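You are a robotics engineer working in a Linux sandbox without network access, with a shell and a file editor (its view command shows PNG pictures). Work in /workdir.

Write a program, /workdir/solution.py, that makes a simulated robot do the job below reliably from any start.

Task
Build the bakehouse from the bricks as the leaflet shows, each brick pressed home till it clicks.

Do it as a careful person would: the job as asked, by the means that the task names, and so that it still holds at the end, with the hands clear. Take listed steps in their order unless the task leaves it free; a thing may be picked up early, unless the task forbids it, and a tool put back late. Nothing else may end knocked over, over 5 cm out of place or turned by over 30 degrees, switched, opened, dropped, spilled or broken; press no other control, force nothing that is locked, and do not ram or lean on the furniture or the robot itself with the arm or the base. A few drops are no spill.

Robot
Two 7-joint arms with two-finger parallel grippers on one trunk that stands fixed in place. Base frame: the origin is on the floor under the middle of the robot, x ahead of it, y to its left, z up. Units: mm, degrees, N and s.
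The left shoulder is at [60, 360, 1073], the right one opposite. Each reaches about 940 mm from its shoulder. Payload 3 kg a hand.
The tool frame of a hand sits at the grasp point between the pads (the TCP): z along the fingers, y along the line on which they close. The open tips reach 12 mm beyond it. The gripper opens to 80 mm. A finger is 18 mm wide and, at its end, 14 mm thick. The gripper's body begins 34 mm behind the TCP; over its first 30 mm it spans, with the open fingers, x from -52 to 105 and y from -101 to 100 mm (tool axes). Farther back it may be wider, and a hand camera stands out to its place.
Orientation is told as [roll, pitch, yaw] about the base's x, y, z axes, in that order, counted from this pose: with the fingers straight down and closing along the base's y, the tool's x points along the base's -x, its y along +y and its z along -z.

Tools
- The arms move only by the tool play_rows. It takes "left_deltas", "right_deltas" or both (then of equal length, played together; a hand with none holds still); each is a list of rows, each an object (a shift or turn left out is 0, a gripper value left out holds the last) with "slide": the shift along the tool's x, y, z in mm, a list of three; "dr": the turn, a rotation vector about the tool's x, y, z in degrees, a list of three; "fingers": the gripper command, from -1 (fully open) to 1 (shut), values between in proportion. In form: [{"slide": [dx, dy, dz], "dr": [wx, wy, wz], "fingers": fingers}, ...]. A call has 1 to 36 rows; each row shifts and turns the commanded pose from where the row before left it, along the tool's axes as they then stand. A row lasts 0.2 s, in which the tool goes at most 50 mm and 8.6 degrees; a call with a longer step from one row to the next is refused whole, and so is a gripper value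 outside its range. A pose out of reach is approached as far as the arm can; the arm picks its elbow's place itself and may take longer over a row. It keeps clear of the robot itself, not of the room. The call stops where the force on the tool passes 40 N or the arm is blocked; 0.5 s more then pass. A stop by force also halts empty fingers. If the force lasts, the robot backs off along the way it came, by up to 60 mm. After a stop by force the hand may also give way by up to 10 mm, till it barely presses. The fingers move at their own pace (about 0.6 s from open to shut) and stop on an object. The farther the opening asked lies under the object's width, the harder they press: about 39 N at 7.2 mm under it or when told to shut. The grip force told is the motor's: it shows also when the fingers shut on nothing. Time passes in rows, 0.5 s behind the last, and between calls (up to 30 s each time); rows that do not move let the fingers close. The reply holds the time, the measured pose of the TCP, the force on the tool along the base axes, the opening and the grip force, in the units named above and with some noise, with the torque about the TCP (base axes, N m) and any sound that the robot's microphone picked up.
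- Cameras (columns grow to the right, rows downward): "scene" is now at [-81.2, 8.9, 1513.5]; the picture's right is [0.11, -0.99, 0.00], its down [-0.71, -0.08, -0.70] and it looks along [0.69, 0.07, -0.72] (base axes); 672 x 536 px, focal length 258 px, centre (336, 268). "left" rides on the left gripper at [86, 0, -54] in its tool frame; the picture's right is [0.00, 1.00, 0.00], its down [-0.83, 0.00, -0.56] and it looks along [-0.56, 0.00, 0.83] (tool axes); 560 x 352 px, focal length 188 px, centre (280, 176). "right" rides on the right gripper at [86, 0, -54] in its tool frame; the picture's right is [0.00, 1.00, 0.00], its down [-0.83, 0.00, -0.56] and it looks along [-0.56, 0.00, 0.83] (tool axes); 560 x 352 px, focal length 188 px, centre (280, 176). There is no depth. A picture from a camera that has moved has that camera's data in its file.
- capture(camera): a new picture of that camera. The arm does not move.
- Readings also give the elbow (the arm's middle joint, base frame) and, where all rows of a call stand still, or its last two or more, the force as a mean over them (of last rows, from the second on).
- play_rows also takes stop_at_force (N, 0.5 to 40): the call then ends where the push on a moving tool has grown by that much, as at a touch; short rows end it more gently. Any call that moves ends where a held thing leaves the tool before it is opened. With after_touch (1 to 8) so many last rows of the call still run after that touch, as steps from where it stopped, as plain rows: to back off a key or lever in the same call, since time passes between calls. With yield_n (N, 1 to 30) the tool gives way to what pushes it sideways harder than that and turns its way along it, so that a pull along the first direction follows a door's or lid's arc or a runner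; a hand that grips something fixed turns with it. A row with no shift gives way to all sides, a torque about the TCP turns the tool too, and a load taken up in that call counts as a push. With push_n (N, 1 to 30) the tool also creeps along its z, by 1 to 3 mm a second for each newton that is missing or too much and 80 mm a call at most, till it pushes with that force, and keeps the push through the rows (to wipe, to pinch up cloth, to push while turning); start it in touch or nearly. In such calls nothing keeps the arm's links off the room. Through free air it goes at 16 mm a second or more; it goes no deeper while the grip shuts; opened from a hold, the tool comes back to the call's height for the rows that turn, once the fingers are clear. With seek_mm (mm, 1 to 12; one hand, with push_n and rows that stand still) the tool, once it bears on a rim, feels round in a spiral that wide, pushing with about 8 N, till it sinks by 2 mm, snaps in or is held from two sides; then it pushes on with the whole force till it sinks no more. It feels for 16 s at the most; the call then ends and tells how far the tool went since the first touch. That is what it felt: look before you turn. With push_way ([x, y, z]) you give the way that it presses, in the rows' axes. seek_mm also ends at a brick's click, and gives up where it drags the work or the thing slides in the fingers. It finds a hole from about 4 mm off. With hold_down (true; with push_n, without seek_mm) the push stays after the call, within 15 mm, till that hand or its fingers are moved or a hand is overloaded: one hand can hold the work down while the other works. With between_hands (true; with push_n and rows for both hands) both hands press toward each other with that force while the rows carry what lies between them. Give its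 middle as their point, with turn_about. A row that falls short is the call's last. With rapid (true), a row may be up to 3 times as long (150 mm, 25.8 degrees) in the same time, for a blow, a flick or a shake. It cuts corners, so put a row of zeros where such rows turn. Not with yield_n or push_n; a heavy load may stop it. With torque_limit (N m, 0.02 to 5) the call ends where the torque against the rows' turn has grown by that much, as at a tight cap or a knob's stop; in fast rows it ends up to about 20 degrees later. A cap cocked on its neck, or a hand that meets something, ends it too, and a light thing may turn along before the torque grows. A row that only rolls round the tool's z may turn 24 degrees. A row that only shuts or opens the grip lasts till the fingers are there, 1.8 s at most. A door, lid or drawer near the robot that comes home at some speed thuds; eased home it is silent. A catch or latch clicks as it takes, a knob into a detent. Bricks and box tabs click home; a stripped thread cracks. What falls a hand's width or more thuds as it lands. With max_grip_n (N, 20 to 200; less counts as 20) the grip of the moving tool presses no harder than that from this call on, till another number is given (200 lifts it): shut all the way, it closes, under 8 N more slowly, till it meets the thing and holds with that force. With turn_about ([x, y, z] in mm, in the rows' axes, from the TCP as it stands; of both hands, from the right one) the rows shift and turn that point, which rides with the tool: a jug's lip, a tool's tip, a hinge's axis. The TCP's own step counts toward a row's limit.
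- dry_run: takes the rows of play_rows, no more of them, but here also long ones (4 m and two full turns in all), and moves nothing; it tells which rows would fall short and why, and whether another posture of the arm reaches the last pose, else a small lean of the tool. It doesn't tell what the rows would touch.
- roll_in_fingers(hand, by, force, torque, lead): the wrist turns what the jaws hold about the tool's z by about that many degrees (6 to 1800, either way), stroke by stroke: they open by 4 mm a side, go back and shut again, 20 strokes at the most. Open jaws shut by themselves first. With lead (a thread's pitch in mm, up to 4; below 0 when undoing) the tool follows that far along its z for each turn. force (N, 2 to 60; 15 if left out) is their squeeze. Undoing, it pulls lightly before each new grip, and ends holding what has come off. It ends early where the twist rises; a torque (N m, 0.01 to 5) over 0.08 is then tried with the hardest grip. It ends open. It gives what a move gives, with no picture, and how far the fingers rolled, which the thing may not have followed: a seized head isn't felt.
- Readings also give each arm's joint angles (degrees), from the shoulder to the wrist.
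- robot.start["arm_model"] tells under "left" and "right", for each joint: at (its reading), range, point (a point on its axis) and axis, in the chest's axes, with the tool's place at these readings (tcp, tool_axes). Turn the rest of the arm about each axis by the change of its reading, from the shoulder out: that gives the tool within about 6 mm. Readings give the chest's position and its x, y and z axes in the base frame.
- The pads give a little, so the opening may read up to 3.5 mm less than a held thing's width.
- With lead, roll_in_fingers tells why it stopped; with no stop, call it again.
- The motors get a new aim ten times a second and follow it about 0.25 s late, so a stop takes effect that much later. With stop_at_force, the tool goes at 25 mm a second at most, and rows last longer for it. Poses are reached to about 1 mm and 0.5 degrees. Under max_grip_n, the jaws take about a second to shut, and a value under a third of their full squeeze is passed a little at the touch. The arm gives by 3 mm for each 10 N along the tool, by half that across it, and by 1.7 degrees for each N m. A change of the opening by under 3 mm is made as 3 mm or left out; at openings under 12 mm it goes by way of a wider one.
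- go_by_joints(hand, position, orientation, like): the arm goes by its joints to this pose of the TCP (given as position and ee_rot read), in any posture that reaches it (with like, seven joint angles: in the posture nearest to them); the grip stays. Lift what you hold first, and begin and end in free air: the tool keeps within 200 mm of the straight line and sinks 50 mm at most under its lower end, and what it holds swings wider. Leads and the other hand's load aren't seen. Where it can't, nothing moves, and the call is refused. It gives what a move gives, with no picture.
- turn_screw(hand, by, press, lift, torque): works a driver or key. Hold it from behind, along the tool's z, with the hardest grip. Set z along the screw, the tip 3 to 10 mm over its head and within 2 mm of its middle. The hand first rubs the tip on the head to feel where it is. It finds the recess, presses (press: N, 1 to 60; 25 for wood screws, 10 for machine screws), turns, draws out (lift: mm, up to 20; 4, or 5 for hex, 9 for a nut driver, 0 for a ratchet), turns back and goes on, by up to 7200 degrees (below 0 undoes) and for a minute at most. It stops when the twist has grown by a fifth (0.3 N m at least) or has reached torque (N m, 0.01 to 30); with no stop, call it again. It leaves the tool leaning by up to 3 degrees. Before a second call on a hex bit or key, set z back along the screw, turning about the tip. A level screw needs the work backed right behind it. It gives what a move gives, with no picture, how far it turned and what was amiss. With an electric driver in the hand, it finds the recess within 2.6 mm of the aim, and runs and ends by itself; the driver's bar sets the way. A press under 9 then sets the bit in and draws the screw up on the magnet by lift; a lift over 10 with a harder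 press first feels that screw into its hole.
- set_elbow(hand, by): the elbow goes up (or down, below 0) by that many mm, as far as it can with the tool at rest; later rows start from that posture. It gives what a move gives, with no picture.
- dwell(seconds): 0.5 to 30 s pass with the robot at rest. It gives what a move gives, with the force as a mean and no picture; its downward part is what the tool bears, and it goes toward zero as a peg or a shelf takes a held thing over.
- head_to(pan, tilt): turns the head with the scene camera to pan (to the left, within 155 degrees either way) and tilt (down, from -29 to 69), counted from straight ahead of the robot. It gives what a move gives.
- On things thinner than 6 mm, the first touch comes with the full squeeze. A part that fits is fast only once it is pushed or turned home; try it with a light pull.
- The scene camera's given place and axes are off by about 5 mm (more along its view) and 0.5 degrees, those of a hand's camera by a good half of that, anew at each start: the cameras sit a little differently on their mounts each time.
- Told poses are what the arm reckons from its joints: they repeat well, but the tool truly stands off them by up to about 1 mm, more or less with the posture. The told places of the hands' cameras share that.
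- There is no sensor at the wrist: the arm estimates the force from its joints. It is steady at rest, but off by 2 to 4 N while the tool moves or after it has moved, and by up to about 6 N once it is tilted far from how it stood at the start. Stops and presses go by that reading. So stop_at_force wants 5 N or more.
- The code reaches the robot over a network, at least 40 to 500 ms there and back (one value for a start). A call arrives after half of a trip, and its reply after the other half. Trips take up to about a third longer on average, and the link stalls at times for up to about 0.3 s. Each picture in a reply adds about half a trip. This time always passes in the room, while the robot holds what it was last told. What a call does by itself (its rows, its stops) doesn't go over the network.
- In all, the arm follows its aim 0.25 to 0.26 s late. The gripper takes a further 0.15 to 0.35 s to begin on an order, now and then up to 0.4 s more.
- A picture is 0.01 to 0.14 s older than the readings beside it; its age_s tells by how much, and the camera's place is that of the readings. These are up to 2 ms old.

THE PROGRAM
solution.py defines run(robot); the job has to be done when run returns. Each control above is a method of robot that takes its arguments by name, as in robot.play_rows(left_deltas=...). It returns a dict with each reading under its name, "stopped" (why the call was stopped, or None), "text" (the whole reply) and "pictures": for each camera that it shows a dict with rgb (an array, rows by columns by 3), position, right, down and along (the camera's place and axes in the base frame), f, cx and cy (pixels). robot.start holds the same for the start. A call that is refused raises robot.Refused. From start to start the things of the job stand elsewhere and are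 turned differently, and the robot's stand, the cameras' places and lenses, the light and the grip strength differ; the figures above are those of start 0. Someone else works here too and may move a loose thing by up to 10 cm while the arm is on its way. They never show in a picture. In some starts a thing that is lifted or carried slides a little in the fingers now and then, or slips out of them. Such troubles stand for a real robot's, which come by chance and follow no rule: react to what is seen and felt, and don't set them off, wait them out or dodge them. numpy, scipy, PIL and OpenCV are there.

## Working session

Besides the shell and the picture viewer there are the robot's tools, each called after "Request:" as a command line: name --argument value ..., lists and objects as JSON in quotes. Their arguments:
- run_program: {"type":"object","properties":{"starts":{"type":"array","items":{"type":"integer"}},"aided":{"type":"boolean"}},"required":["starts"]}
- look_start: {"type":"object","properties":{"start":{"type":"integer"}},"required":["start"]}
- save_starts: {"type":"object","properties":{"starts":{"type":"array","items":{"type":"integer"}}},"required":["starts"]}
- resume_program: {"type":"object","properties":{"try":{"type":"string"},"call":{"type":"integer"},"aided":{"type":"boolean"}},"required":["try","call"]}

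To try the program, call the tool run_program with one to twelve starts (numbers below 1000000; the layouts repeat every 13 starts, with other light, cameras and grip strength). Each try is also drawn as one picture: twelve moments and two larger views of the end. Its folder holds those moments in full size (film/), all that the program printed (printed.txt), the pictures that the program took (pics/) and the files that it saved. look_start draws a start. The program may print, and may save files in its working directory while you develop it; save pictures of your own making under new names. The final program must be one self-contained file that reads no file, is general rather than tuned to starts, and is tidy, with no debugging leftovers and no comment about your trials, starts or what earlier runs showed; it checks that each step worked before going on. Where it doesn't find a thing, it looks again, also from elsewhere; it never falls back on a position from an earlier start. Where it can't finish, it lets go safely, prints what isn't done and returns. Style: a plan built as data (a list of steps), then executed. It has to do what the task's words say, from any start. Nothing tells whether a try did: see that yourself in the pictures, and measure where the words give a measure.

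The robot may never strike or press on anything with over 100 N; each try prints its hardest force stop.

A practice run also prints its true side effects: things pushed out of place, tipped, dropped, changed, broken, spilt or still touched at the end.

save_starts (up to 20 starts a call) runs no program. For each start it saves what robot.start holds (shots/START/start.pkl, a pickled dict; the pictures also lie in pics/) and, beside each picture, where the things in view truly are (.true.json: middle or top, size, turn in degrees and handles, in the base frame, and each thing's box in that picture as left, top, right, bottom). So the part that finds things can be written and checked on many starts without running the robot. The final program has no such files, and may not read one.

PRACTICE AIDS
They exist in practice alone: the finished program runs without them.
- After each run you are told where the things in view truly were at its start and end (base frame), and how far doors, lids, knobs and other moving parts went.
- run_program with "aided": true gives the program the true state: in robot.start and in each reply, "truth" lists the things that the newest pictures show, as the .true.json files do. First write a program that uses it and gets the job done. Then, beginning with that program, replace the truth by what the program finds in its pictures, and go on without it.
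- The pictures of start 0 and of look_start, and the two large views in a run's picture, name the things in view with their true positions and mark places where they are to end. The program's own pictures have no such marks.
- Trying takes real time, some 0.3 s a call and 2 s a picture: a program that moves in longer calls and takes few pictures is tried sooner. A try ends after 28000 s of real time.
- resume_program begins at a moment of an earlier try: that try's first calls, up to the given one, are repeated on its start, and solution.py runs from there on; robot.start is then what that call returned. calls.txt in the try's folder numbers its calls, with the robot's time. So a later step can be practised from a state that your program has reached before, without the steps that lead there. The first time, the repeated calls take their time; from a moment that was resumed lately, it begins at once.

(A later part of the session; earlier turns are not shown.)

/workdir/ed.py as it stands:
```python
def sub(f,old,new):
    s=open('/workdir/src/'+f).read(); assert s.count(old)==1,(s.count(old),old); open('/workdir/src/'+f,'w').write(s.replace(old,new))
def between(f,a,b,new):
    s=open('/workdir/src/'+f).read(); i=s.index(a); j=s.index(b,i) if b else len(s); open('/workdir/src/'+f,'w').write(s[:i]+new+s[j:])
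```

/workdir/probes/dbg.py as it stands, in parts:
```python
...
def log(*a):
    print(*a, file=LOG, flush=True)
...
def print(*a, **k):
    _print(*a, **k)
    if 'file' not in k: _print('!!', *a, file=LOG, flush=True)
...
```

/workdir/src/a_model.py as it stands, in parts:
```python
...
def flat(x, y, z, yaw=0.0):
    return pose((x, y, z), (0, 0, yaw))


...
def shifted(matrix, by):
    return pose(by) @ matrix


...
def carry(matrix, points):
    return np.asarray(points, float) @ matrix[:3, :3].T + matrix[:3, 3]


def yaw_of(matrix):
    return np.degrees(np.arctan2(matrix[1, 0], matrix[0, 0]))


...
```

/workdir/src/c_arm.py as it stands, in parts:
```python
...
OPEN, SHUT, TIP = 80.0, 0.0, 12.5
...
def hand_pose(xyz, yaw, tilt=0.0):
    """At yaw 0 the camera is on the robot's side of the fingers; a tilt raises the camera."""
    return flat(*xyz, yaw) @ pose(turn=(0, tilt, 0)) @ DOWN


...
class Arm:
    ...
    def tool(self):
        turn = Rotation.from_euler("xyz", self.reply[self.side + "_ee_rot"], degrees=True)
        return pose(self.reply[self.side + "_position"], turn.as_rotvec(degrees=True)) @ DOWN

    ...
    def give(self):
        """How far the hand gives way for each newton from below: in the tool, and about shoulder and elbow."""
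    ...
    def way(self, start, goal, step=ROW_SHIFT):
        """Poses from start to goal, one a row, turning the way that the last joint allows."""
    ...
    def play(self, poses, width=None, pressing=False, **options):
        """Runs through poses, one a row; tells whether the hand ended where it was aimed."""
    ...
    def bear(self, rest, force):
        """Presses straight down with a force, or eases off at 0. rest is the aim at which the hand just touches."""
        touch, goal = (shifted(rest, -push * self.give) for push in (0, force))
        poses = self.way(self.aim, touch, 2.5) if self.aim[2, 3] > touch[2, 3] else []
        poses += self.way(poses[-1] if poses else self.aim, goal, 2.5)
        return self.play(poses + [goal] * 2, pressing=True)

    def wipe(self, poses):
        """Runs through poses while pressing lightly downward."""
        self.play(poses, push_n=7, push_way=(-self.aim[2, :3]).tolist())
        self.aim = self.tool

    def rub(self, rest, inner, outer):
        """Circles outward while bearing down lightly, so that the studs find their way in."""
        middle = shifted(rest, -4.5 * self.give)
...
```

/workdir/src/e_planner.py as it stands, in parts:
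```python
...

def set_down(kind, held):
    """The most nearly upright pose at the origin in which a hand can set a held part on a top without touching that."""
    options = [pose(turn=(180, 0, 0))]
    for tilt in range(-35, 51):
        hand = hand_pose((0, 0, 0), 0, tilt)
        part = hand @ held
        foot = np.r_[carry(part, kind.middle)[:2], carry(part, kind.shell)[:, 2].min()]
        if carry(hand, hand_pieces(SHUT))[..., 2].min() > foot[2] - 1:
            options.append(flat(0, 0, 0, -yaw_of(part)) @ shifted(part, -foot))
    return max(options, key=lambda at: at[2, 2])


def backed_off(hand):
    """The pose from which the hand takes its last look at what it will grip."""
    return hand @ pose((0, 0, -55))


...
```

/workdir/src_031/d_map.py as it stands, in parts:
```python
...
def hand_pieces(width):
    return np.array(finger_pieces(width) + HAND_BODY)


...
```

```bash
cd /workdir && cat src/b_vision.py
```

```text
# ------------------------------------------------------------------------------------------
# Pictures

CAMERA_IN_TOOL = pose((86.3, 0, -54.1)) @ pose(turn=(0, 0, 90)) @ pose(turn=(-34.2, 0, 0))
UNSEEN, TABLE, GREENISH, NEUTRAL, REDDISH, WARM = range(6)
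ON_TABLE = (10, 10, 1, 0, 0, 10)
FINE = 4  # drawings are made this many times finer than the picture


def blur(image, sigma):
    return cv2.GaussianBlur(image, (0, 0), sigma)


def weighted_blur(image, weight, sigma):
    weight = weight.astype(np.float32)
    return blur(image * weight[..., None], sigma) / (blur(weight, sigma)[..., None] + 1e-12)


def disc(radius):
    return cv2.getStructuringElement(cv2.MORPH_ELLIPSE, (2 * int(radius) + 1,) * 2)


def grown(mask, radius):
    return cv2.dilate(np.uint8(mask), disc(radius)) > 0


def opened(mask, radius):
    return cv2.morphologyEx(np.uint8(mask), cv2.MORPH_OPEN, disc(radius)) > 0


def pixels_of(mask):
    return cv2.findNonZero(np.uint8(mask))[:, 0] + 0.5


def finger_pieces(width):
    """Convex pieces that cover both fingers, in the tool frame."""
    pieces = []
    for side in (-1, 1):
        def ys(inner, outer):
            return side * (width / 2 + inner), side * (width / 2 + outer)
        pieces += [corners((-9.5, 9.5), ys(0, 14.5), (-5.5, 13)),
                   np.r_[corners((-10, 10), ys(8, 15), (-5,)), corners((-12, 12), ys(17, 27), (-22,))],
                   corners((-12, 12), ys(10, 27), (-40, -19))]
    return pieces


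class View:
    """A hand camera's picture, with its pixels sorted into colour families."""

    def __init__(self, picture, mount, width):
        self.rgb = picture["rgb"].astype(np.float32)
        self.focal, self.centre = picture["f"], np.array([picture["cx"], picture["cy"]])
        self.size = np.array(self.rgb.shape[1::-1])
        axes = np.stack([picture["right"], picture["down"], picture["along"]], 1)
        self.told = pose(picture["position"], Rotation.from_matrix(axes).as_rotvec(degrees=True))
        self.tool = self.told @ inv(CAMERA_IN_TOOL)
        self.width = width
        self.use_mount(mount)
        self.sort_colours()

    def use_mount(self, mount):
        self.camera = self.told @ mount
        self.eye = self.camera[:3, 3]
        self.from_base = inv(self.camera)
        pieces = finger_pieces(self.width) + [corners((-22, 22), (-105, 105), (-45, -31))]
        self.hand = self.cover([carry(self.tool, piece) for piece in pieces], 3)

    def project(self, points):
        seen = carry(self.from_base, points)
        return seen[..., :2] / np.maximum(seen[..., 2:], 5) * self.focal + self.centre

    def on_plane(self, pixels, z):
        flat_rays = (np.asarray(pixels, float) - self.centre) / self.focal
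        rays = np.concatenate([flat_rays, np.ones_like(flat_rays[..., :1])], -1) @ self.camera[:3, :3].T
        return self.eye + rays * (z - self.eye[2]) / np.minimum(rays[..., 2:], -1e-3)

    def cover(self, pieces, margin=0):
        """The pixels that convex pieces (points in the base frame) cover."""
        mask = np.zeros(self.size[::-1], np.uint8)
        for piece in pieces:
            cv2.fillConvexPoly(mask, np.round((hull(self.project(piece)) - 0.5) * 8).astype(np.int32), 1, shift=3)
        return cv2.dilate(mask, disc(margin)) > 0

    def parts_cover(self, parts, margin=0):
        return self.cover([carry(at, kind.shell) for kind, at in parts], margin)

    @property
    def blind(self):
        """The pixels that tell nothing about the table: the hand, the room and the picture's rim."""
        return self.hand | grown(np.pad(self.over_table[1:-1, 1:-1] == 0, 1, constant_values=True), 1)

    def sort_colours(self):
        """The purple table top serves as the reference that takes the colour cast out. A blurred
        edge pixel goes to the table or to the part, whichever makes up most of its colour."""
        smooth = blur(self.rgb, 0.6)
        red, green, blue = np.log(smooth + 8).transpose(2, 0, 1)
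        purple = ((red + blue) / 2 - green > 0.14) & (blue > green + 0.03) & (red < blue + 0.35) & ~self.hand
        reference = np.median(smooth[purple], 0) if purple.sum() > 500 else (118, 96, 133)
        smooth = smooth / np.float32(reference) * np.float32((120, 90, 150))
        self.logs = np.log(smooth + 8)
        family = self.families(self.logs)
        other = opened(family != TABLE, 1)
        near = grown(other, 3)
        ground = weighted_blur(smooth, ~near + 1e-4 * ~other, 4)
        part = weighted_blur(smooth, other * norm(smooth - ground, axis=-1) ** 2, 1.3)
        share = ((smooth - ground) * (part - ground)).sum(-1) / (norm(part - ground, axis=-1) ** 2 + 1)
        on_top = ~grown(~other, 1) | other & (share > 0.3) | near & (share > 0.5)
        gaps = [cv2.distanceTransform(np.uint8(~opened(family == f, 2 if f == REDDISH else 1)), cv2.DIST_L2, 3)
                for f in range(GREENISH, WARM + 1)]
        self.family = np.where(on_top, GREENISH + np.argmin(gaps, 0), TABLE).astype(np.uint8)
        bare = opened(~on_top & ~self.hand, 5)
        self.over_table = np.zeros(bare.shape, np.uint8)
        if bare.any():
            cv2.fillConvexPoly(self.over_table, np.int32(hull(pixels_of(bare))), 1)

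    def families(self, logs):
        a, b = self.chroma(logs)
        return np.select([logs.max(-1) < 3.6, (logs[..., 2] > 3.9) & (0.45 * a + 0.89 * b > 0.21) & (a < 0.45) & (a > -0.05), a < -0.16,
                          (np.hypot(a, b) < 0.27) | (b > a), b > -0.45 * a], [NEUTRAL, TABLE, GREENISH, NEUTRAL, REDDISH], WARM)

    @staticmethod
    def chroma(logs):
        return logs[..., 0] - logs[..., 1] - 0.09, logs[..., 2] - logs[..., 1] - 0.13

    def against_table(self, patch):
        """The picture's logarithmic colours, counted from the brightness of the table round a patch."""
        ground = grown(patch, 12) & ~grown(patch, 5) & (self.family == TABLE)
        return self.logs - (np.median(self.logs[ground].mean(1)) if ground.any() else 4.75)

    def colour_of(self, patch):
        """The name of a patch's colour. Glare pales it, but hardly changes the strength of the hue."""
        cores = (~grown(~patch, 2), ~grown(~patch, 1), patch)
        logs = self.against_table(patch)[next(core for core in cores if core.sum() >= min(12, patch.sum()))]
        a, b = self.chroma(logs)
        saturation = np.hypot(a, b)
        strength = saturation * np.exp(logs.mean(1))
        if np.median(saturation) < 0.145 or np.median(strength) < 0.08:
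            return "neutral"
        vivid = saturation >= np.median(saturation)
        hue = np.degrees(np.median(np.arctan2(-b[vivid], a[vivid])))
        if abs(hue) > 105:
            return "green"
        if np.percentile(strength, 85) < 0.44:
            return "brown"
        return "red" if hue < 20 else "orange" if hue < 67 else "yellow"

    def neutral_brick(self, patch, at):
        """Tells white from grey from black by the brick's top, which is lit as the table is."""
        top = self.cover([carry(at, corners((-15, 15), (-15, 15), (BRICK,)))]) & ~grown(~patch, 1)
        light = np.percentile(self.against_table(patch)[top if top.any() else patch].mean(1), 60)
        return WHITE if light > 0.52 - norm(at[:3, 3] - self.eye) / 3000 else GREY if light > -0.15 else BLACK

    def hole_contrast(self, kind, at):
        """How much darker the picture is where a part has the hollows of its studs than round them."""
        def brightness(radius):
            pixels = self.project(carry(at, kind.holes[:, None] + radius * CIRCLE))
            return cv2.remap(self.logs.max(-1), np.float32(pixels - 0.5), None, cv2.INTER_LINEAR).mean(1)

        return np.median(brightness(3.8) - brightness(1.2))

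    def from_above(self, image, z, origin, shape, step):
        """An image laid out on the level z: columns run along x, rows along y."""
        grid = np.array([[step, 0, origin[0]], [0, step, origin[1]], [0, 0, z], [0, 0, 1]])
        lens = np.array([[self.focal, 0, self.centre[0] - 0.5], [0, self.focal, self.centre[1] - 0.5], [0, 0, 1]])
        to_pixels = lens @ self.from_base[:3] @ grid
        laid = cv2.warpPerspective(image.astype(np.float32), to_pixels, shape,
                                   flags=cv2.INTER_LINEAR | cv2.WARP_INVERSE_MAP)
        columns, rows = np.meshgrid(np.arange(shape[0]), np.arange(shape[1]))
        return laid * (to_pixels[2, 0] * columns + to_pixels[2, 1] * rows + to_pixels[2, 2] > 1)


def match_outline(view, kind, patch, hidden, guess, radius, yaw_range):
    """The place and yaw near a guessed pose at which a part's outline best covers a patch."""
    evidence = np.where(patch, 1, np.where(hidden, 0, np.where(view.family == TABLE, -1, -0.3)))
    z, middle = guess[2, 3] + kind.height / 2, guess[:2, 3]
    step = np.clip(norm(kind.half) / 25, 1, 2)
    count = 0 if kind.form == "round" else int(yaw_range / np.clip(250 / norm(kind.half), 3, 8)) + 1
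    centred = shifted(guess, -guess[:3, 3])
    turns = [flat(0, 0, 0, yaw) @ centred for yaw in np.linspace(-yaw_range, yaw_range, 2 * count + 1) * bool(count)]
    outlines = []
    for turn in turns:
        rays = carry(turn, kind.shell) + guess[:3, 3] - view.eye
        outlines.append(hull(view.eye + rays * (z - view.eye[2]) / np.minimum(rays[:, 2:], -1)) - middle)
    inner = int(min(np.abs(np.concatenate(outlines)).max(), 200) / step) + 2
    reach = int(radius / step) + 1
    laid = view.from_above(evidence, z, middle - (inner + reach) * step, (2 * (inner + reach) + 1,) * 2, step)
    best = (-np.inf, guess)
    for turn, outline in zip(turns, outlines):
        stamp = np.zeros((2 * inner + 1,) * 2, np.uint8)
        cv2.fillConvexPoly(stamp, np.round((outline / step + inner) * 8).astype(np.int32), 1, shift=3)
        scores = cv2.matchTemplate(laid, stamp.astype(np.float32), cv2.TM_CCORR)
        top = scores.max()
        if top > best[0]:
            rows, columns = np.nonzero(scores >= top - 0.002 * abs(top))
            place = middle + (np.array([columns.mean(), rows.mean()]) - reach) * step
            best = (top, shifted(turn, (*place, guess[2, 3])))
    return best[1]


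def rim_between(patch, ground):
    """Points along the border between two sets of pixels."""
    rim = [pixels_of(border) + half
           for border, half in (((patch[:, 1:] & ground[:, :-1]) | (patch[:, :-1] & ground[:, 1:]), (0.5, 0)),
                                ((patch[1:] & ground[:-1]) | (patch[:-1] & ground[1:]), (0, 0.5))) if border.any()]
    rim = np.concatenate(rim + [np.zeros((0, 2))])
    return rim[::len(rim) // 250 + 1]


def fit_rims(kind, rims, guess, leeway):
    """Refines a part's pose until its outline runs along the rims, each given with its view."""
    spread = np.diag(leeway)[np.flatnonzero(leeway)]

    def placed(values):
        change = values @ spread
        return guess @ pose(change[:3], change[3:])

    def outside(view, rim, shell):
        pixels = view.project(shell)
        outline = pixels[cv2.convexHull(np.float32(pixels), returnPoints=False)[:, 0]]
        normals = (np.roll(outline, -1, 0) - outline)[:, ::-1] * (1, -1)
        normals /= norm(normals, axis=1, keepdims=True) + 1e-9
        return (rim @ normals.T - (outline * normals).sum(1)).max(1)

    def errors(values):
        shell = carry(placed(values), kind.shell)
        return np.concatenate([np.arcsinh(outside(view, rim, shell) - 0.7) for view, rim in rims] + [2 * values])

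    return placed(least_squares(errors, np.zeros(len(spread)), loss="soft_l1", x_scale=0.1, max_nfev=20, ftol=1e-4).x)


def fit_rim(view, kind, patch, hidden, guess, leeway):
    """Fits a part's outline to the border between a patch and the table."""
    rim = rim_between(patch, (view.family == TABLE) & ~hidden & ~patch)
    return fit_rims(kind, [(view, rim)], guess, leeway) if len(rim) >= 20 else guess


def draw(canvas, solid, placed, focal, centre, first_shade):
    """Paints a solid's shade numbers; placed is its pose in the camera frame."""
    def paint(polygons, shade):
        seen = carry(placed, polygons)
        seen = seen[seen[..., 2].min(1) > 10]
        if len(seen):
            pixels = (seen[..., :2] / seen[..., 2:] * focal + centre) * FINE - 0.5
            cv2.fillPoly(canvas, list(np.round(pixels * 16).astype(np.int32)), int(first_shade + shade), shift=4)

    eye = inv(placed)[:3, 3]
    for polygons, normal, shade in solid.faces:
        facing = (eye - polygons[:, 0]) @ normal > 0
        if facing.any():
            paint(polygons[facing], shade)
    sight = eye - solid.holes
    slip = sight[:, :2] * HOLE_DEPTH / (np.abs(sight[:, 2:]) + HOLE_DEPTH)
    shows = (norm(slip, axis=1) < 1.9 * HOLE_RADIUS) & (sight[:, 2] > 0)
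    if shows.any():
        slip = slip[shows]
        angles = (np.arctan2(slip[:, 1:], slip[:, :1])
                  + np.arccos(norm(slip, axis=1, keepdims=True) / 2 / HOLE_RADIUS) * np.linspace(-1, 1, 7))
        arc = np.stack([np.cos(angles), np.sin(angles)], -1) * HOLE_RADIUS
        floor = np.concatenate([arc, slip[:, None] - arc[:, 1:-1]], 1)
        paint(solid.holes[shows][:, None] + np.pad(floor, ((0, 0), (0, 0), (0, 1))), HOLE_FLOOR)


Fit = namedtuple("Fit", "pose information misfit")


def fit_looks(view, group, guess, leeway, scales, hidden, behind=(), prior=None):
    """Refines the pose of a rigid group of parts until its drawing matches the picture.

    group lists (kind, pose in the group), behind lists (solid, pose in the base frame) in drawing
    order. leeway gives the spread of the six pose values about the prior (0 holds one fixed).
    The faces' colours are fitted too, and only local contrast counts, so shadows and glare do not.
    """
    leeway = np.array(leeway, float)
    free = np.flatnonzero(leeway)
    prior = guess if prior is None else prior
    points = np.concatenate([carry(at, kind.box) for kind, at in group])
    pixels = view.project(carry(guess, points))
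    low = np.clip(pixels.min(0) - 12, 0, view.size - 24).astype(int)
    high = np.clip(pixels.max(0) + 12, low + 24, view.size).astype(int)
    window = np.s_[low[1]:high[1], low[0]:high[0]]
    size = tuple(int(n) for n in high - low)
    usable = ~hidden[window]
    eye = carry(inv(guess), view.eye)
    group = sorted(group, key=lambda part: (round(part[1][2, 3]), -norm(part[1][:3, 3] - eye)))
    backdrop = np.zeros((size[1] * FINE, size[0] * FINE), np.uint8)
    for i, (solid, at) in enumerate(behind):
        draw(backdrop, solid, view.from_base @ at, view.focal, view.centre - low, 1 + i * SHADES)
    own = 1 + len(behind) * SHADES
    mm_per_pixel = norm(eye - points.mean(0)) / view.focal
    nudges = 0.6 * mm_per_pixel * np.r_[np.ones(3), np.full(3, 57.3 / norm(points, axis=1).mean())]

    def drawing(at):
        canvas = backdrop.copy()
        for i, (kind, local) in enumerate(group):
            draw(canvas, kind, view.from_base @ at @ local, view.focal, view.centre - low, own + i * SHADES)
        return canvas

    def shrunk(image):
        return cv2.resize(image, size, interpolation=cv2.INTER_AREA).astype(np.float32)

    result = Fit(guess, None, 1.0)
    for scale in scales:
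        soft = np.hypot(scale, 0.6)
        canvas = drawing(result.pose)
        seen = blur(view.rgb[window], scale)
        near = cv2.dilate(shrunk(cv2.compare(canvas, own, cv2.CMP_GE)), disc(2 * scale + 2)) > 0
        near &= usable
        if near.sum() < 40:
            return Fit(guess, None, 1.0)
        shades = np.flatnonzero(cv2.calcHist([canvas], [0], None, [256], [0, 256]))
        shares = np.stack([blur(shrunk(cv2.compare(canvas, int(s), cv2.CMP_EQ)), soft)[near] / 255 for s in shades], 1)
        kernel = (int(6 * soft + 2) | 1,) * 2
        weight = near.astype(np.float32)[..., None]

        def local_mean(image):
            def spread(values):
                return cv2.blur(cv2.blur(values, kernel), kernel).reshape(values.shape)
            return spread(image * weight) / (spread(weight) + 1e-4)

        for _ in range(2):
            weighted = shares * weight[near]
            means = weighted.T @ seen[near] / (weighted.sum(0)[:, None] + 1e-6)
            colours = np.linalg.solve(weighted.T @ shares + 0.3 * np.eye(len(shades)),
                                      weighted.T @ seen[near] + 0.3 * means)
            model = np.zeros_like(seen)
            model[near] = shares @ colours
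            seen_detail, model_detail = seen - local_mean(seen), model - local_mean(model)
            gain = np.clip((local_mean(seen_detail * model_detail) + 10) / (local_mean(model_detail ** 2) + 10), 0, 3)
            residual = seen_detail - gain * model_detail
            error = local_mean((residual ** 2).sum(-1, keepdims=True))
            weight = near[..., None] / (1 + error / (3 * np.median(error[near]) + 4))
        palette = np.zeros((256, 1, 3), np.uint8)
        palette[shades, 0] = np.clip(0.8 * colours + 20, 0, 255)
        slopes = []
        for i in free:
            nudge = np.eye(6)[i] * nudges[i] * soft
            ahead, back = (shrunk(cv2.applyColorMap(drawing(result.pose @ pose(d[:3], d[3:])), palette))
                           for d in (nudge, -nudge))
            change = blur(ahead - back, soft) / (0.8 * 2 * nudge[i])
            slopes.append((gain * (change - local_mean(change)))[near].ravel())
        slopes, weights, errors = np.array(slopes, float), np.repeat(weight[near], 3), residual[near].ravel()
        weights = weights / (np.average(errors ** 2, weights=weights) * 12 * np.pi * soft ** 2 + 1e-6)
        information = np.zeros((6, 6))
        information[np.ix_(free, free)] = (slopes * weights) @ slopes.T
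        stiffness = leeway[free] ** -2
        step = np.zeros(6)
        step[free] = np.linalg.solve(information[np.ix_(free, free)] + np.diag(stiffness),
                                     slopes @ (weights * errors) - stiffness * six(inv(prior) @ result.pose)[free])
        misfit = np.sqrt((errors ** 2).sum() / ((seen_detail[near] ** 2).sum() + 1e-6))
        result = Fit(result.pose @ pose(step[:3], step[3:]), information, misfit)
    return result


Sighting = namedtuple("Sighting", "kind pose score distance patch cut")


def patches_of(mask):
    mask = cv2.morphologyEx(np.uint8(mask), cv2.MORPH_CLOSE, disc(1))
    contours = cv2.findContours(np.uint8(opened(mask, 2)), cv2.RETR_EXTERNAL, cv2.CHAIN_APPROX_SIMPLE)[0]
    return [cv2.drawContours(np.zeros_like(mask), [contour], 0, 1, -1) > 0 for contour in contours]


def readings_of(view, patch, table, hidden):
    """The parts that would explain a patch, the best first."""
    outline = hull(view.on_plane(hull(pixels_of(patch)), table + 10))
    middle = flat(*(outline.max(0) + outline.min(0)) / 2, table)
    distance = norm(middle[:3, 3] - view.eye)
    if (not 120 < cv2.contourArea(outline) < 32000 or np.ptp(outline, axis=0).max() > 300
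            or distance > 2.2 * (view.eye[2] - table)):
        return []
    colour = view.colour_of(patch)
    cut = grown(patch, 3)[hidden].any()
    readings = [Sighting(UNKNOWN, middle, 0.65, distance, patch, cut)]
    for kind in KINDS:
        if kind.colour == colour and kind not in (GREY, BLACK):
            at = match_outline(view, kind, patch, hidden, middle, 14, kind.period / 2)
            at = fit_rim(view, kind, patch, hidden, at, ON_TABLE)
            drawn = view.parts_cover([(kind, at)])
            shown = drawn & (patch | ~hidden & (view.family == TABLE))
            whole = shown.sum() / (cv2.contourArea(hull(view.project(carry(at, kind.shell)))) + 1)
            score = (shown & patch).sum() / (shown | patch).sum() * min(1, whole + 0.12)
            kind = view.neutral_brick(patch, at) if kind is WHITE else kind
            readings.append(Sighting(kind, at, score, distance, patch, cut))
    return sorted(readings, key=lambda reading: -reading.score)


def sight_parts(view, table, hidden):
    """What lies on the table in one picture; a patch that no part fits is an unknown thing."""
    sightings = []
    for patch in patches_of((view.family != TABLE) & ~hidden):
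        found = readings_of(view, patch, table, hidden)[:1]
        if found and found[0].score < 0.78:
            pieces = [piece for family in range(GREENISH, WARM + 1) for piece in patches_of(patch & (view.family == family))]
            split = [s for piece in pieces if len(pieces) > 1 for s in readings_of(view, piece, table, hidden)[:1]]
            if any(s.score > found[0].score + 0.1 for s in split):
                found = split
        sightings += [s for s in found if not s.cut or s.score > 0.78 and s.kind is not ROUND]
    return sightings


def examine(view, kind, patch, guess, hidden):
    """Fits a sighted part closely. Which way a slope falls is told by its looks."""
    fits, group = [], [(kind, np.eye(4))]
    for turn in range(0, 360, {ROOF: 180, YELLOW: 90}.get(kind, 360)):
        rough = match_outline(view, kind, patch, hidden, guess @ flat(0, 0, 0, turn), 14, 25)
        rough = fit_looks(view, group, rough, (10, 10, 0, 0, 0, 10), (2.5, 1.8, 1.3), hidden).pose
        fits.append(fit_looks(view, group, rough, ON_TABLE, (0.9, 0.8, 0.7), hidden))
    return min(fits, key=lambda fit: fit.misfit + 0.03 * abs(fit.pose[2, 3] - guess[2, 3])
               - min(view.hole_contrast(kind, fit.pose), 0.4))


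def measure(view, group, guess, hidden, leeway, radius=15, yaw_range=9):
    """Fits the first part of a group, with the rest on it, within a radius of a guessed pose.
    Returns None for a poor fit; one that glare spoils still counts if the outline agrees."""
    kind, scales = group[0][0], (1.2, 0.8, 0.7)
    stuff = view.family == GREENISH if kind is BASE else view.family != TABLE
    rough = guess
    if radius:
        near = view.parts_cover([(kind, guess)])
        patches = [patch for patch in patches_of(stuff & ~hidden) if (patch & near).sum() > 0.15 * patch.sum()]
        if not patches:
            return None
        patch = np.any(patches, 0) & stuff
        outside = hidden | (view.family != TABLE) & ~patch
        rough = match_outline(view, kind, patch, outside, guess, radius, yaw_range)
        rough = fit_rim(view, kind, patch, outside, rough, np.multiply(leeway, (1, 1, 1, 0, 0, 1)))
        scales = (2.2, 1.6) + scales
    fit = fit_looks(view, group, rough, leeway, scales, hidden, prior=level(rough, guess[2, 3]))
    drawn = view.parts_cover([(kind, fit.pose)])
    shown = ~hidden & ~view.parts_cover([(other, fit.pose @ at) for other, at in group[1:]], 2)
    wrong = ~grown(~drawn, 2) & (view.family == TABLE) | grown(drawn, 8) & ~grown(drawn, 4) & stuff
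    return fit if fit.misfit < (0.88 if (wrong & shown).sum() < 0.02 * (drawn & shown).sum() else 0.45) else None


def gauge_table(view):
    """The table's height, from how large the base plate looks; None unless all of it is in view."""
    for patch in sorted(patches_of((view.family == GREENISH) & ~view.blind), key=np.sum)[-1:]:
        middle, sides, yaw = cv2.minAreaRect(hull(view.on_plane(hull(pixels_of(patch)), view.eye[2] - 300)))
        if 1.3 < max(sides) / min(sides) < 2 and not grown(patch, 3)[view.blind].any():
            scale = np.sqrt(4 * np.prod(BASE.half) / np.prod(sides))
            place = view.eye + scale * 1.04 * (np.r_[middle, view.eye[2] - 300] - view.eye) - (0, 0, PLATE)
            guess = flat(*place, yaw + 90 * (sides[0] < sides[1]))
            fit = measure(view, [(BASE, np.eye(4))], guess, view.blind, (30, 30, 30, 0, 0, 10))
            return fit and fit.pose[2, 3]
    return None


def solve_mount(sights, guess, doubt):
    """From fits of one part in several views: how the camera really sits on its mount, the part's
    pose, and how badly the views disagree. doubt is how far the guessed height may be off."""
    floor = np.diag((0.3, 0.3, 0.3, 0.7, 0.7, 0.25)) ** 2
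    roots = [inv(np.linalg.cholesky(inv(fit.information + 0.01 * np.eye(6)) + floor)) for _, fit in sights]

    def unpack(values):
        return pose(values[:3], values[3:6]), guess @ flat(*values[6:])

    def errors(values):
        mount, at = unpack(values)
        return np.concatenate([root @ six(inv(view.told @ mount @ view.from_base @ fit.pose) @ at)
                               for root, (view, fit) in zip(roots, sights)]
                              + [values / (3, 3, 5, 0.4, 0.4, 0.4, 100, 100, doubt, 100)])

    result = least_squares(errors, np.zeros(10), loss="soft_l1")
    return *unpack(result.x), np.sqrt(np.mean(result.fun ** 2))


FAMILIES = {"neutral": {NEUTRAL}, "red": {REDDISH}, "brown": {WARM, REDDISH, NEUTRAL}, "orange": {WARM}, "yellow": {WARM}}


class Search:
    """Several views in which to find a stray part among known ones. It may lie any way up, also on the house."""

    def __init__(self, views, kind, parts):
        self.views, self.kind, self.parts = views, kind, parts
        self.signs = [self.signs_in(view) for view in views]

    def signs_in(self, view):
        """For each pixel: 1 if it may show the stray, -1 if it doesn't, 0 if there is no telling."""
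        families = FAMILIES[self.kind.colour]
        alike = [(kind, at) for kind, at in self.parts if FAMILIES.get(kind.colour, families) & families]
        stray = np.isin(view.family, list(families)) & (view.chroma(view.logs)[0] > -0.14) & ~view.parts_cover(alike, 4)
        return np.select([view.blind, np.isin(view.family, (TABLE, GREENISH)), opened(stray, 2)], [0, -1, 1], 0)

    def trace(self, points):
        """The places among some points at which the views agree on the stray, the likeliest first."""
        votes = np.zeros(len(points))
        for view, sign in zip(self.views, self.signs):
            pixels = np.clip(view.project(points), 0, view.size - 1).astype(int)
            votes += blur(np.float32(np.where(sign < 0, -1.5, sign)), 2)[pixels[:, 1], pixels[:, 0]]
        places = []
        while votes.max() > 1.1 and len(places) < 3:
            near = norm(points - points[np.argmax(votes)], axis=1) < 35
            places.append(points[near & (votes > 0.8 * votes.max())].mean(0))
            votes[near] = 0
        return places

    def outlines(self, place):
        """The poses round a place, clearly unlike each other, in which the stray's outline fits the views."""
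        kind = self.kind
        ball = place + (norm(kind.middle - kind.box[0]) + 6) * Rotation.create_group("I").apply((0, 0.3, 0.95))
        patches = [(sign > 0) & view.cover([ball]) for view, sign in zip(self.views, self.signs)]
        rims = [(view, rim_between(grown(patch, 1) & (sign >= 0), sign < 0)[::3])
                for view, patch, sign in zip(self.views, patches, self.signs)]

        def overlap(at):
            drawn = [view.parts_cover([(kind, at)]) & (sign != 0) for view, sign in zip(self.views, self.signs)]
            return np.logical_and(drawn, patches).sum() / (np.logical_or(drawn, patches).sum() + 1)

        turns = [(0, pitch, 0) for pitch in range(0, 360 if kind.form == "slope" else 181, 45)]
        turns += [(90, 0, 0), (-90, 0, 0)] * (kind.period > 90)
        starts = [flat(*place, yaw) @ pose(turn=turn) @ pose(-kind.middle) for turn in turns for yaw in range(0, 360, 30)]
        fits = [fit_rims(kind, rims, at, (10, 10, 10, 30, 30, 30)) for at in sorted(starts, key=overlap)[-40:]]
        fits = sorted(((overlap(at), at) for at in fits), key=lambda fit: -fit[0])
        poses = []
        for score, at in fits:
            stances = [stance for other in poses for stance in kind.stances(other)]
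            if score > max(0.6, fits[0][0] - 0.1) and all(norm(six(inv(stance) @ at)[3:]) > 25 for stance in stances):
                poses.append(at)
        return poses[:8]

    def fit(self, place):
        """The stray's pose round a place; which way up it lies is told by its looks. None if nothing fits."""
        hidden = [view.blind | view.parts_cover(self.parts, 2) & (sign <= 0) for view, sign in zip(self.views, self.signs)]
        best = (np.inf, None)
        for at in self.outlines(place):
            for scales in ((1.8, 1.2), (0.9,)):
                fits = []
                for view, mask in zip(self.views, hidden):
                    fits.append(fit_looks(view, [(self.kind, np.eye(4))], at, (1, 1, 1, 2, 2, 2), scales, mask))
                    at = fits[-1].pose
            misfit = np.mean([fit.misfit for fit in fits]) - 0.03 * (at[2, 2] > 0.98)
            best = min(best, (misfit, at), key=lambda option: option[0])
        return best[1]
```

```bash
cd /workdir && cat probes/dbg.py; cat probes/drops.py; cat ed.py; cat st.py
```

```text
import pickle, time, traceback, os, io
np.set_printoptions(precision=2, suppress=True, linewidth=200)
LOG = open('log.txt', 'w')
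def log(*a):
    print(*a, file=LOG, flush=True)
G = dict(n=0, truth={}, b=None, calls=0)
_call = Arm.call
def _c(self, control, **a):
    G['calls'] += 1
    _call(self, control, **a)
    if control == 'capture': G['truth'] = self.reply.get('truth') or []
    elif control != 'play_rows': log('   call', control, self.side, self.tool[:3, 3], self.reply['stopped'])
    if control != 'play_rows':
        for l in self.reply['text'].splitlines():
            if 'heard' in l: log('   SOUND', l)
Arm.call = _c
_look0 = Arm.look
def _look(self):
    v = _look0(self)
    r, b = self.reply, G['b']
    pickle.dump(dict(pic=r['pictures'][self.side], width=self.width, side=self.side, truth=r.get('truth'), mount=self.mount,
                     load=self.load and (self.load.kind.name, self.load.at, self.load.gripped), table=b.table.height, built=len(b.planner.built),
                     base=b.planner.base and b.planner.base.pose, tool=self.tool), open(f"v{G['n']:03d}.pkl", 'wb'))
    odd = [(t['name'][:22], t['centre'], t['tilt']) for t in G['truth'] if t.get('tilt', 0) > 1 and ('brick' in t['name'] or 'plate' in t['name'])]
    log(f"  look v{G['n']:03d} c{G['calls']} {self.side} at", self.tool[:3, 3], round(heading(self.tool)), 't', r['t'], 'cpu', round(time.process_time()), 'J', np.round(self.reply[self.side + '_joint angles']).astype(int).tolist(), *(['TILTED', odd] if odd else []))
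    G['n'] += 1
    return v
Arm.look = _look
_play = Arm.play
def _p(self, poses, width=None, pressing=False, **o):
    try: ok = _play(self, poses, width, pressing, **o)
    except Trouble:
        log(f"   play c{G['calls']} RAISED at", self.tool[:3, 3], self.reply['stopped']); raise
    r = self.reply
    extra = [l for l in r['text'].splitlines() if 'heard' in l or 'reach' in l or 'left the' in l]
    if o or not ok or extra or pressing:
        log(f"   {'bear' if pressing else 'play'} c{G['calls']}", self.side[0], len(poses), {k: v for k, v in o.items() if k != 'push_way'} or '', 'at', self.tool[:3, 3], 'off', six(inv(poses[-1]) @ self.tool), 'F', r[self.side + '_wrist_force'], 'w', self.width, (r['stopped'] or '')[:70], extra or '')
    return ok
Arm.play = _p
def wrap_fn(name, show):
    f = globals()[name]
    def g(*a, **k):
        r = f(*a, **k); show(r, *a); return r
    globals()[name] = g
def near_truth(at):
    ts = [t for t in G['truth'] if 'centre' in t]
    if not ts: return ''
    t = min(ts, key=lambda t: norm(np.array(t['centre'][:2]) - at[:2, 3]))
    return f"| {t['name'][:26]} {t['centre']} {t['yaw']}"
wrap_fn('solve_mount', lambda r, *a: log('  mount', six(r[0]), 'target', six(r[1]), 'discord', round(r[2], 2), len(a[0])))
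wrap_fn('measure', lambda r, *a: log('  measure', a[1][0][0].name, *((six(r.pose), round(r.misfit, 2)) if r else [None])))
wrap_fn('examine', lambda r, *a: log('  examine x ->', a[1].name, six(r.pose), round(r.misfit, 2), near_truth(r.pose)))
def wrap_m(cls, name, before=None, after=None):
    f = getattr(cls, name)
    def g(*a, **k):
        if before: before(*a)
        r = f(*a, **k)
        if after: after(r, *a)
        return r
    setattr(cls, name, g)
def _shared(b):
    d = {'robot': b.robot, 'UNKNOWN': UNKNOWN}
    d.update({f'K{i}': k for i, k in enumerate(KINDS)}); d.update({f'S{i}': k for i, k in enumerate(PLAN)})
    d.update({c.__name__: c for c in (Builder, Arm, TableMap, Planner, Item, Load)})
    return d
def _plain(b):
    kn = lambda k: k.name
    item = lambda i: dict(votes={kn(k): v for k, v in i.votes.items()}, poses=i.poses, kind=kn(i.kind), pose=i.pose)
    return dict(height=b.table.height, top=b.table.top, items=[item(i) for i in b.table.items], base=item(b.planner.base), built=len(b.planner.built),
                arms=[dict(aim=a.aim, mount=a.mount, heard=a.heard) for a in b.arms], surveys=b.surveys, n=G['n'], calls=G['calls'])
def _restore(b, d):
    K = {k.name: k for k in KINDS + [UNKNOWN]}
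    def item(x):
        i = Item(Sighting(K[x['kind']], x['pose'], 0.9, 300, None, False))
        i.votes, i.poses = Counter({K[k]: v for k, v in x['votes'].items()}), x['poses']
        return i
    b.table.height, b.table.top, b.table.items = d['height'], d['top'], [item(x) for x in d['items']]
    b.planner.base, b.planner.built = item(d['base']), PLAN[:d['built']]
    for a, x in zip(b.arms, d['arms']): a.aim, a.mount, a.heard = x['aim'], x['mount'], x['heard']
    b.surveys = d['surveys']
    G.update(n=d['n'], calls=d['calls'])
def _state(b, *a):
    pickle.dump(_plain(b), open(f"s{G['calls']:04d}.pkl", 'wb'))
    log(f"STATE c{G['calls']} built {len(b.planner.built)} next {b.planner.remaining[0].kind.name}")
def _map(b):
    log('MAP', round(b.table.height, 2), [(i.kind.name, i.pose[:2, 3].round().tolist(), round(float(i.belief(i.kind)), 2), int(i.wanted)) for i in b.table.items])
wrap_m(Builder, '__init__', after=lambda r, b, *a: G.update(b=b))
wrap_m(Builder, 'advance', before=_state)
wrap_m(Builder, 'perform', before=lambda b, m: log('PERFORM', type(m).__name__, m.arm.side, m.item.kind.name, six(m.item.pose)[[0, 1, 5]], 'tilt', round(norm(yaw_and_lean(m.hand)[1])), m.shift if isinstance(m, Drag) else ('step' if m.step else six(m.goal)[[0, 1, 5]])))
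wrap_m(Builder, 'measure_load', after=lambda r, b, arm, *a: log('  load', six(inv(arm.load.gripped) @ arm.load.at), G.get('misfit')))
wrap_fn('fit_looks', lambda r, *a: G.update(misfit=round(float(r.misfit), 2)))
wrap_m(Builder, 'measure_seat', after=lambda r, b, arm, *a: (G.update(home=r), log('  seat: part off', six(inv(r @ arm.load.at) @ arm.tool @ arm.load.at))))
wrap_m(Builder, 'get_bearings', after=lambda r, b: _map(b))
wrap_m(Builder, 'recover', after=lambda r, b: _map(b))
wrap_m(Builder, 'touch', after=lambda r, b, arm, kind, at: log('  TOUCH', arm.side, kind.name, round(r, 2), 'seen', round(at[2, 3], 2)))
wrap_m(Builder, 'press', before=lambda b, arm, local: log(' PRESS', arm.side, local[:3, 3]))
wrap_m(Arm, 'settle', after=lambda r, arm, goal, sw: log('  settled', six(inv(arm.tool) @ goal)))
def _pushed(r, arm, height, *a):
    log('  PUSHED gap', round(r, 2), 'clicked', arm.heard['click'] > G['clicks'], *((arm.load.kind.name, 'tool off home', six(inv(G['home']) @ arm.tool)) if arm.load else ('bare',)))
wrap_m(Arm, 'push_home', before=lambda arm, *a: G.update(clicks=arm.heard['click']), after=_pushed)
wrap_m(Arm, 'rub', before=lambda arm, *a: log('  RUB', *a[1:]))
_print = print
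def print(*a, **k):
    _print(*a, **k)
    if 'file' not in k: _print('!!', *a, file=LOG, flush=True)
_run = run
def run(robot):
    try:
        if robot.start['t'] > 0:
            d = pickle.load(open(open('/workdir/resume.txt').read().strip(), 'rb'))
            Builder.get_bearings = lambda b: _restore(b, d)
        _run(robot)
        log('END calls', G['calls'], 'cpu', round(time.process_time()))
    except Exception:
        log(traceback.format_exc()); _print('CRASH', traceback.format_exc().splitlines()[-1])
import json
NAMES = {ORANGE: 'orange', GREY: 'grey', ARCH: 'white two-by-six', WHITE: 'white two-by-two', BEAM: 'brown two-by-eight', RED: 'red two-by-two', ROOF: 'red two-by-three', BLACK: 'black', BROWN: 'brown two-by-two', ROUND: 'white round', YELLOW: 'yellow'}
OUT = []
def true_stray(kind, place):
    ts = [t for t in G['truth'] if t['name'].startswith(NAMES[kind])]
    return min(ts, key=lambda t: norm(t['centre'] - place), default=None)
_fit = Search.fit
def _f(self, place):
    t0 = time.process_time()
    at = _fit(self, place)
    t = true_stray(self.kind, place)
    OUT.append(dict(kind=self.kind.name, first=G['n'] - len(self.views), count=len(self.views), truth=t, place=place, at=at, items=[(k.name, a) for k, a in self.parts]))
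    pickle.dump(OUT, open('drops.pkl', 'wb'))
    print('  fit', len(OUT) - 1, at is not None and (carry(at, self.kind.middle).round().tolist(), round(np.degrees(np.arccos(min(1, at[2, 2]))))), 'true', t and (t['centre'], t.get('tilt', 0)), 'cpu', round(time.process_time() - t0))
    return at
Search.fit = _f
wrap_m(Planner, 'rescue', after=lambda r, p, kind, at: print('  rescue', r and (r[0].side, round(heading(r[1])), yaw_and_lean(r[1])[1][1].round(), 'lean after', round(np.degrees(np.arccos(min(1, set_down(kind, inv(r[1]) @ at)[2, 2])))))))
def run(robot):
    cfg = json.load(open('/workdir/drops.json'))
    rng = np.random.default_rng(cfg['seed'])
    b = Builder(robot)
    _restore(b, pickle.load(open(cfg['state'], 'rb')))
    G['n'] = 0
    try:
     for kn in cfg['kinds']:
        kind = globals()[kn]
        try:
            b.planner.identify()
            items = b.planner.items_of(kind)
            if not items: print('none', kn); continue
            item = items[0]
            picks = b.planner.picks(kind, item.pose, b.planner.obstacles(item))
            if not picks: print('no pick', kn); continue
            p = picks[0]
            b.inspect(p.arm, item, p.start @ p.grip.hand, opening(kind))
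            p = b.planner.picks(kind, item.pose, b.planner.obstacles(item))[0]
            arm = p.arm
            b.lose_track(kind, item)
            b.pick_up(arm, item, p.start, p.start @ p.grip.hand)
            base = b.planner.base.pose
            target = carry(base, (rng.uniform(-85, 85), rng.uniform(-55, 55), 0))
            top = b.table.height + max([s.at[2, 3] + s.kind.height for s in b.planner.built] + [6]) + 45
            way = (target - arm.aim[:3, 3]) * (1, 1, 0); way /= norm(way)
            yaw = heading(arm.aim) + rng.uniform(-40, 40)
            b.travel(arm, arm.drawn_in(hand_pose((*(target - 55 * way)[:2], top), yaw)))
            arm.set_fingers(SHUT, squeeze=20)
            rows = [{'slide': (arm.aim[:3, :3].T @ way * 12).tolist(), 'dr': [0, 0, 2]} for _ in range(6)]
            rows[2]['fingers'] = 1 - (opening(kind) + 6) / 40
            for r in rows: arm.aim = arm.aim @ pose(r['slide'], r['dr'])
            arm.load = None
            arm.call('play_rows', **{arm.side + '_deltas': rows}); arm.aim = arm.tool
            print('DROP', kn, 'aim', carry(inv(base), target)[:2].round(), 'c', G['calls'])
        except Trouble as e:
            print('trouble', e)
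        b.recover()
        for _ in range(3):
            try:
                if b.stray: b.retrieve()
            except Trouble as e:
                print('trouble', e); b.recover()
        b.stray = None
    except Exception:
        print(traceback.format_exc())
def sub(f,old,new):
    s=open('/workdir/src/'+f).read(); assert s.count(old)==1,(s.count(old),old); open('/workdir/src/'+f,'w').write(s.replace(old,new))
def between(f,a,b,new):
    s=open('/workdir/src/'+f).read(); i=s.index(a); j=s.index(b,i) if b else len(s); open('/workdir/src/'+f,'w').write(s[:i]+new+s[j:])
import re,glob,sys
for f in sorted(glob.glob(f'runs/{sys.argv[1]}_*/log.txt')):
    out=[];cur=None
    for l in open(f):
        m=re.match(r'PERFORM (\w+) (\w)\w+ (.*?) \[.*tilt (\d+) (.*)',l)
        if m:
            w=m[3].split(); nm=w[0][:3]+w[-1][:2]
            out.append(f" {m[2]}.{nm}{'/'+m[4] if m[4]!='0' else ''}{'' if m[5]=='step' else '>' if m[1]=='Carry' else '~'}")
        m=re.match(r'  PUSHED gap (\S+) clicked (\w+) (\w+)',l)
        if m: out.append((f"({'P' if m[3]=='bare' else ''}{m[1]}{'c' if m[2]=='True' else ''})") if float(m[1])<3.4 or m[3]=='bare' else 'x')
        if l.startswith('!!'): out.append('!')
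        if 'pop' in l and 'heard' in l: out.append('POP')
        if 'left the tool' in l: out.append('SLIP')
    print(f.split('/')[1],re.sub('x{6,}',lambda m:f'x{len(m[0])}',''.join(out)))
```

```bash
cd /workdir && grep -n -B8 -A14 "bear c387" runs/031_start102/log.txt | cut -c1-260; sed -n 385,390p runs/031_start102/calls.txt | cut -c1-400
```

```text
385-   play c381 l 8 {'stop_at_force': 7} at [709.3 -65.8 773.3] off [-0.05 -0.04  0.1   0.34  0.1  -0.16] F [-0.1, 0.2, -0.2] w 30.8  
386-  look v076 c382 left at [709.3 -65.8 773.3] -134 t 824.4 cpu 86 J [40, 66, -6, 60, -12, 54, -89]
387-  measure green base plate [686.5    3.65 739.03   0.05  -0.02 -44.09] 0.56
388-  load [-1.67  0.15  0.09 -0.    0.   -0.15] 0.49
389-  seat: part off [-0.14  1.29  7.4  -0.29  0.1   0.42]
390-  settled [ 0.14  0.17  0.14  0.24 -0.2  -0.16]
391-   bear c385 l 9  at [708.4 -65.1 769.9] off [  3.64   2.91 -11.87  -0.19   0.68   0.04] F [-1.3, -0.1, 18.4] w 30.8  
392-   bear c386 l 4  at [708.1 -65.1 769.6] off [  4.47   4.69 -15.93  -0.69   0.88   0.05] F [1.7, -1.2, 23.8] w 30.8  
393:   bear c387 l 4  at [706.7 -64.5 765.3] off [  3.53   3.89 -14.6   -0.32   0.48   0.14] F [-1.9, 0.5, 5.2] w 30.8  ['heard: click']
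394-   bear c388 l 9  at [710.  -68.1 777.7] off [  2.7    3.7  -12.25  -0.59   0.58   0.04] F [-0.2, -0.9, -1.6] w 30.8  
395-  PUSHED gap 11.79 clicked True brown brick tool off home [  2.04   3.5  -11.66  -0.84   0.4    0.16]
396-   play c389 l 1 {'max_grip_n': 20} at [710.1 -68.3 777.3] off [  2.52   3.91 -11.88  -0.52   0.88   0.14] F [-0.2, -0.6, -1.1] w 31.2  
397-   play c390 l 1 {'max_grip_n': 20} at [709.5 -68.4 778.1] off [-0.25 -0.35 -0.91 -0.    0.   -0.  ] F [-0.3, -1.4, 0.8] w 41.2  
398- PRESS left [ 64.  -32.   42.3]
399-  look v077 c393 left at [709.7 -63.5 836.9] -134 t 844.9 cpu 88 J [31, 59, 4, 60, -3, 60, -100]
400-  measure green base plate [688.45  -0.2  739.14   0.1    0.14 -44.48] 0.55
401-   play c395 l 6 {'stop_at_force': 7} at [711.7 -68.5 788.5] off [-0.44  0.44 -0.95 -0.3   0.1   0.22] F [0.1, 1.5, 1.2] w 0.0  
402-   bear c396 l 9  at [711.6 -68.  781.9] off [ 0.29  2.36 -9.31 -0.5   0.2   0.22] F [-0.3, -0.8, 13.9] w 0.0  
403-   bear c397 l 6  at [711.5 -67.9 781.9] off [  0.65   4.15 -18.05  -0.8    0.3    0.22] F [-0.2, -0.5, 25.4] w 0.0  
404-   bear c398 l 4  at [711.5 -68.  781.8] off [  0.7    4.83 -20.48  -0.7    0.3    0.22] F [-2.4, 1.1, 30.4] w 0.0  
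405-   bear c399 l 11  at [711.5 -67.9 782. ] off [-0.15 -0.12 -1.15 -0.3   0.1   0.22] F [-0.9, -0.8, 3.6] w 0.0  
406-  PUSHED gap -0.05 clicked False bare
407-STATE c400 built 12 next white round brick
385 832.5 s play_rows
386 834.0 s play_rows
387 836.1 s play_rows
388 838.7 s play_rows
389 840.2 s play_rows
390 841.6 s play_rows
```

```bash
cd /workdir && python - <<'P'
import re,glob,numpy as np
R=[]
for f in glob.glob('runs/0[23]*_start*/log.txt'):
    for l in open(f):
        m=re.match(r'\s+bear c(\d+) \w \d+\s+at \[(.*?)\] off \[(.*?)\] F \[(.*?)\] w \S+ (.*)',l)
        if m and not m[5].strip().startswith(('the','force','stop')):
            off=np.array(m[3].split(),float);F=np.array(m[4].split(','),float)
            if off[2]<-6: R.append((F[2]/-off[2],off[2],F[2],f,m[1],m[5][:40]))
R.sort()
print(len(R)); 
for r in R[:12]: print(r)
print(np.percentile([r[0] for r in R],[1,5,50,95,99]))
P
```

```text
1667
(np.float64(-0.1306122448979592), np.float64(-12.25), np.float64(-1.6), 'runs/031_start102/log.txt', '388', ' ')
(np.float64(0.35616438356164387), np.float64(-14.6), np.float64(5.2), 'runs/031_start102/log.txt', '387', " ['heard: click']")
(np.float64(1.0246913580246915), np.float64(-8.1), np.float64(8.3), 'runs/024_start12/log.txt', '138', " ['heard: click']")
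(np.float64(1.0925449871465296), np.float64(-7.78), np.float64(8.5), 'runs/024_start3/log.txt', '146', " ['heard: click']")
(np.float64(1.1001100110011002), np.float64(-9.09), np.float64(10.0), 'runs/026_start13/log.txt', '230', " ['heard: click']")
(np.float64(1.1240310077519378), np.float64(-7.74), np.float64(8.7), 'runs/031_start107/log.txt', '440', " ['heard: click']")
(np.float64(1.1529680365296804), np.float64(-8.76), np.float64(10.1), 'runs/024_start12/log.txt', '160', " ['heard: click']")
(np.float64(1.1568123393316194), np.float64(-7.78), np.float64(9.0), 'runs/024_start2/log.txt', '932', " ['heard: click']")
(np.float64(1.1624834874504624), np.float64(-7.57), np.float64(8.8), 'runs/031_start107/log.txt', '221', " ['heard: click']")
(np.float64(1.1806981519507187), np.float64(-9.74), np.float64(11.5), 'runs/031_start103/log.txt', '234', ' ')
(np.float64(1.1911764705882353), np.float64(-13.6), np.float64(16.2), 'runs/024_start5/log.txt', '885', ' ')
(np.float64(1.204460966542751), np.float64(-13.45), np.float64(16.2), 'runs/024_start0/log.txt', '394', ' ')
[1.23119067 1.34376279 1.57579389 1.99952229 2.16397344]
```

```bash
cd /workdir && cp -r src src_033 && python - <<'P'
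from ed import *
sub('c_arm.py','''        """Presses straight down with a force, or eases off at 0. rest is the aim at which the hand just touches."""
        touch, goal = (shifted(rest, -push * self.give) for push in (0, force))
        poses = self.way(self.aim, touch, 2.5) if self.aim[2, 3] > touch[2, 3] else []
        poses += self.way(poses[-1] if poses else self.aim, goal, 2.5)
        return self.play(poses + [goal] * 2, pressing=True)
''','''        """Presses straight down with a force, or eases off at 0. rest is the aim at which the hand just touches.
        Tells whether the arm still follows its aim, and hasn't given way by itself."""
        touch, goal = (shifted(rest, -push * self.give) for push in (0, force))
        poses = self.way(self.aim, touch, 2.5) if self.aim[2, 3] > touch[2, 3] else []
        poses += self.way(poses[-1] if poses else self.aim, goal, 2.5)
        if not self.play(poses + [goal] * 2, pressing=True):
            return False
        expected = (self.tool[2, 3] - goal[2, 3]) / self.give[2]
        if expected > 10 and self.reply[self.side + "_wrist_force"][2] < 0.4 * expected:
            self.aim = self.tool
            return False
        return True
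''')
between('e_planner.py','def set_down(kind, held):','def backed_off','''LEANING_HANDS = np.array([hand_pose((0, 0, 0), 0, tilt) for tilt in range(-35, 51)])
LOWEST_POINTS = np.array([carry(hand, hand_pieces(SHUT))[..., 2].min() for hand in LEANING_HANDS])


def set_down(kind, held):
    """The most nearly upright pose at the origin in which a hand can set a held part on a top without touching that."""
    parts = LEANING_HANDS @ held
    feet = (parts[:, 2, :3] @ kind.shell.T).min(1) + parts[:, 2, 3]
    best = np.argmax(np.where(LOWEST_POINTS > feet - 1, parts[:, 2, 2], -1 + feet / 1000))
    foot = np.r_[carry(parts[best], kind.middle)[:2], feet[best]]
    return flat(0, 0, 0, -yaw_of(parts[best])) @ shifted(parts[best], -foot)


''')
P
sed -n '/def set_down/,/def backed_off/p' src/e_planner.py
```

```text
def set_down(kind, held):
    """The most nearly upright pose at the origin in which a hand can set a held part on a top without touching that."""
    parts = LEANING_HANDS @ held
    feet = (parts[:, 2, :3] @ kind.shell.T).min(1) + parts[:, 2, 3]
    best = np.argmax(np.where(LOWEST_POINTS > feet - 1, parts[:, 2, 2], -1 + feet / 1000))
    foot = np.r_[carry(parts[best], kind.middle)[:2], feet[best]]
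    return flat(0, 0, 0, -yaw_of(parts[best])) @ shifted(parts[best], -foot)


def backed_off(hand):
```

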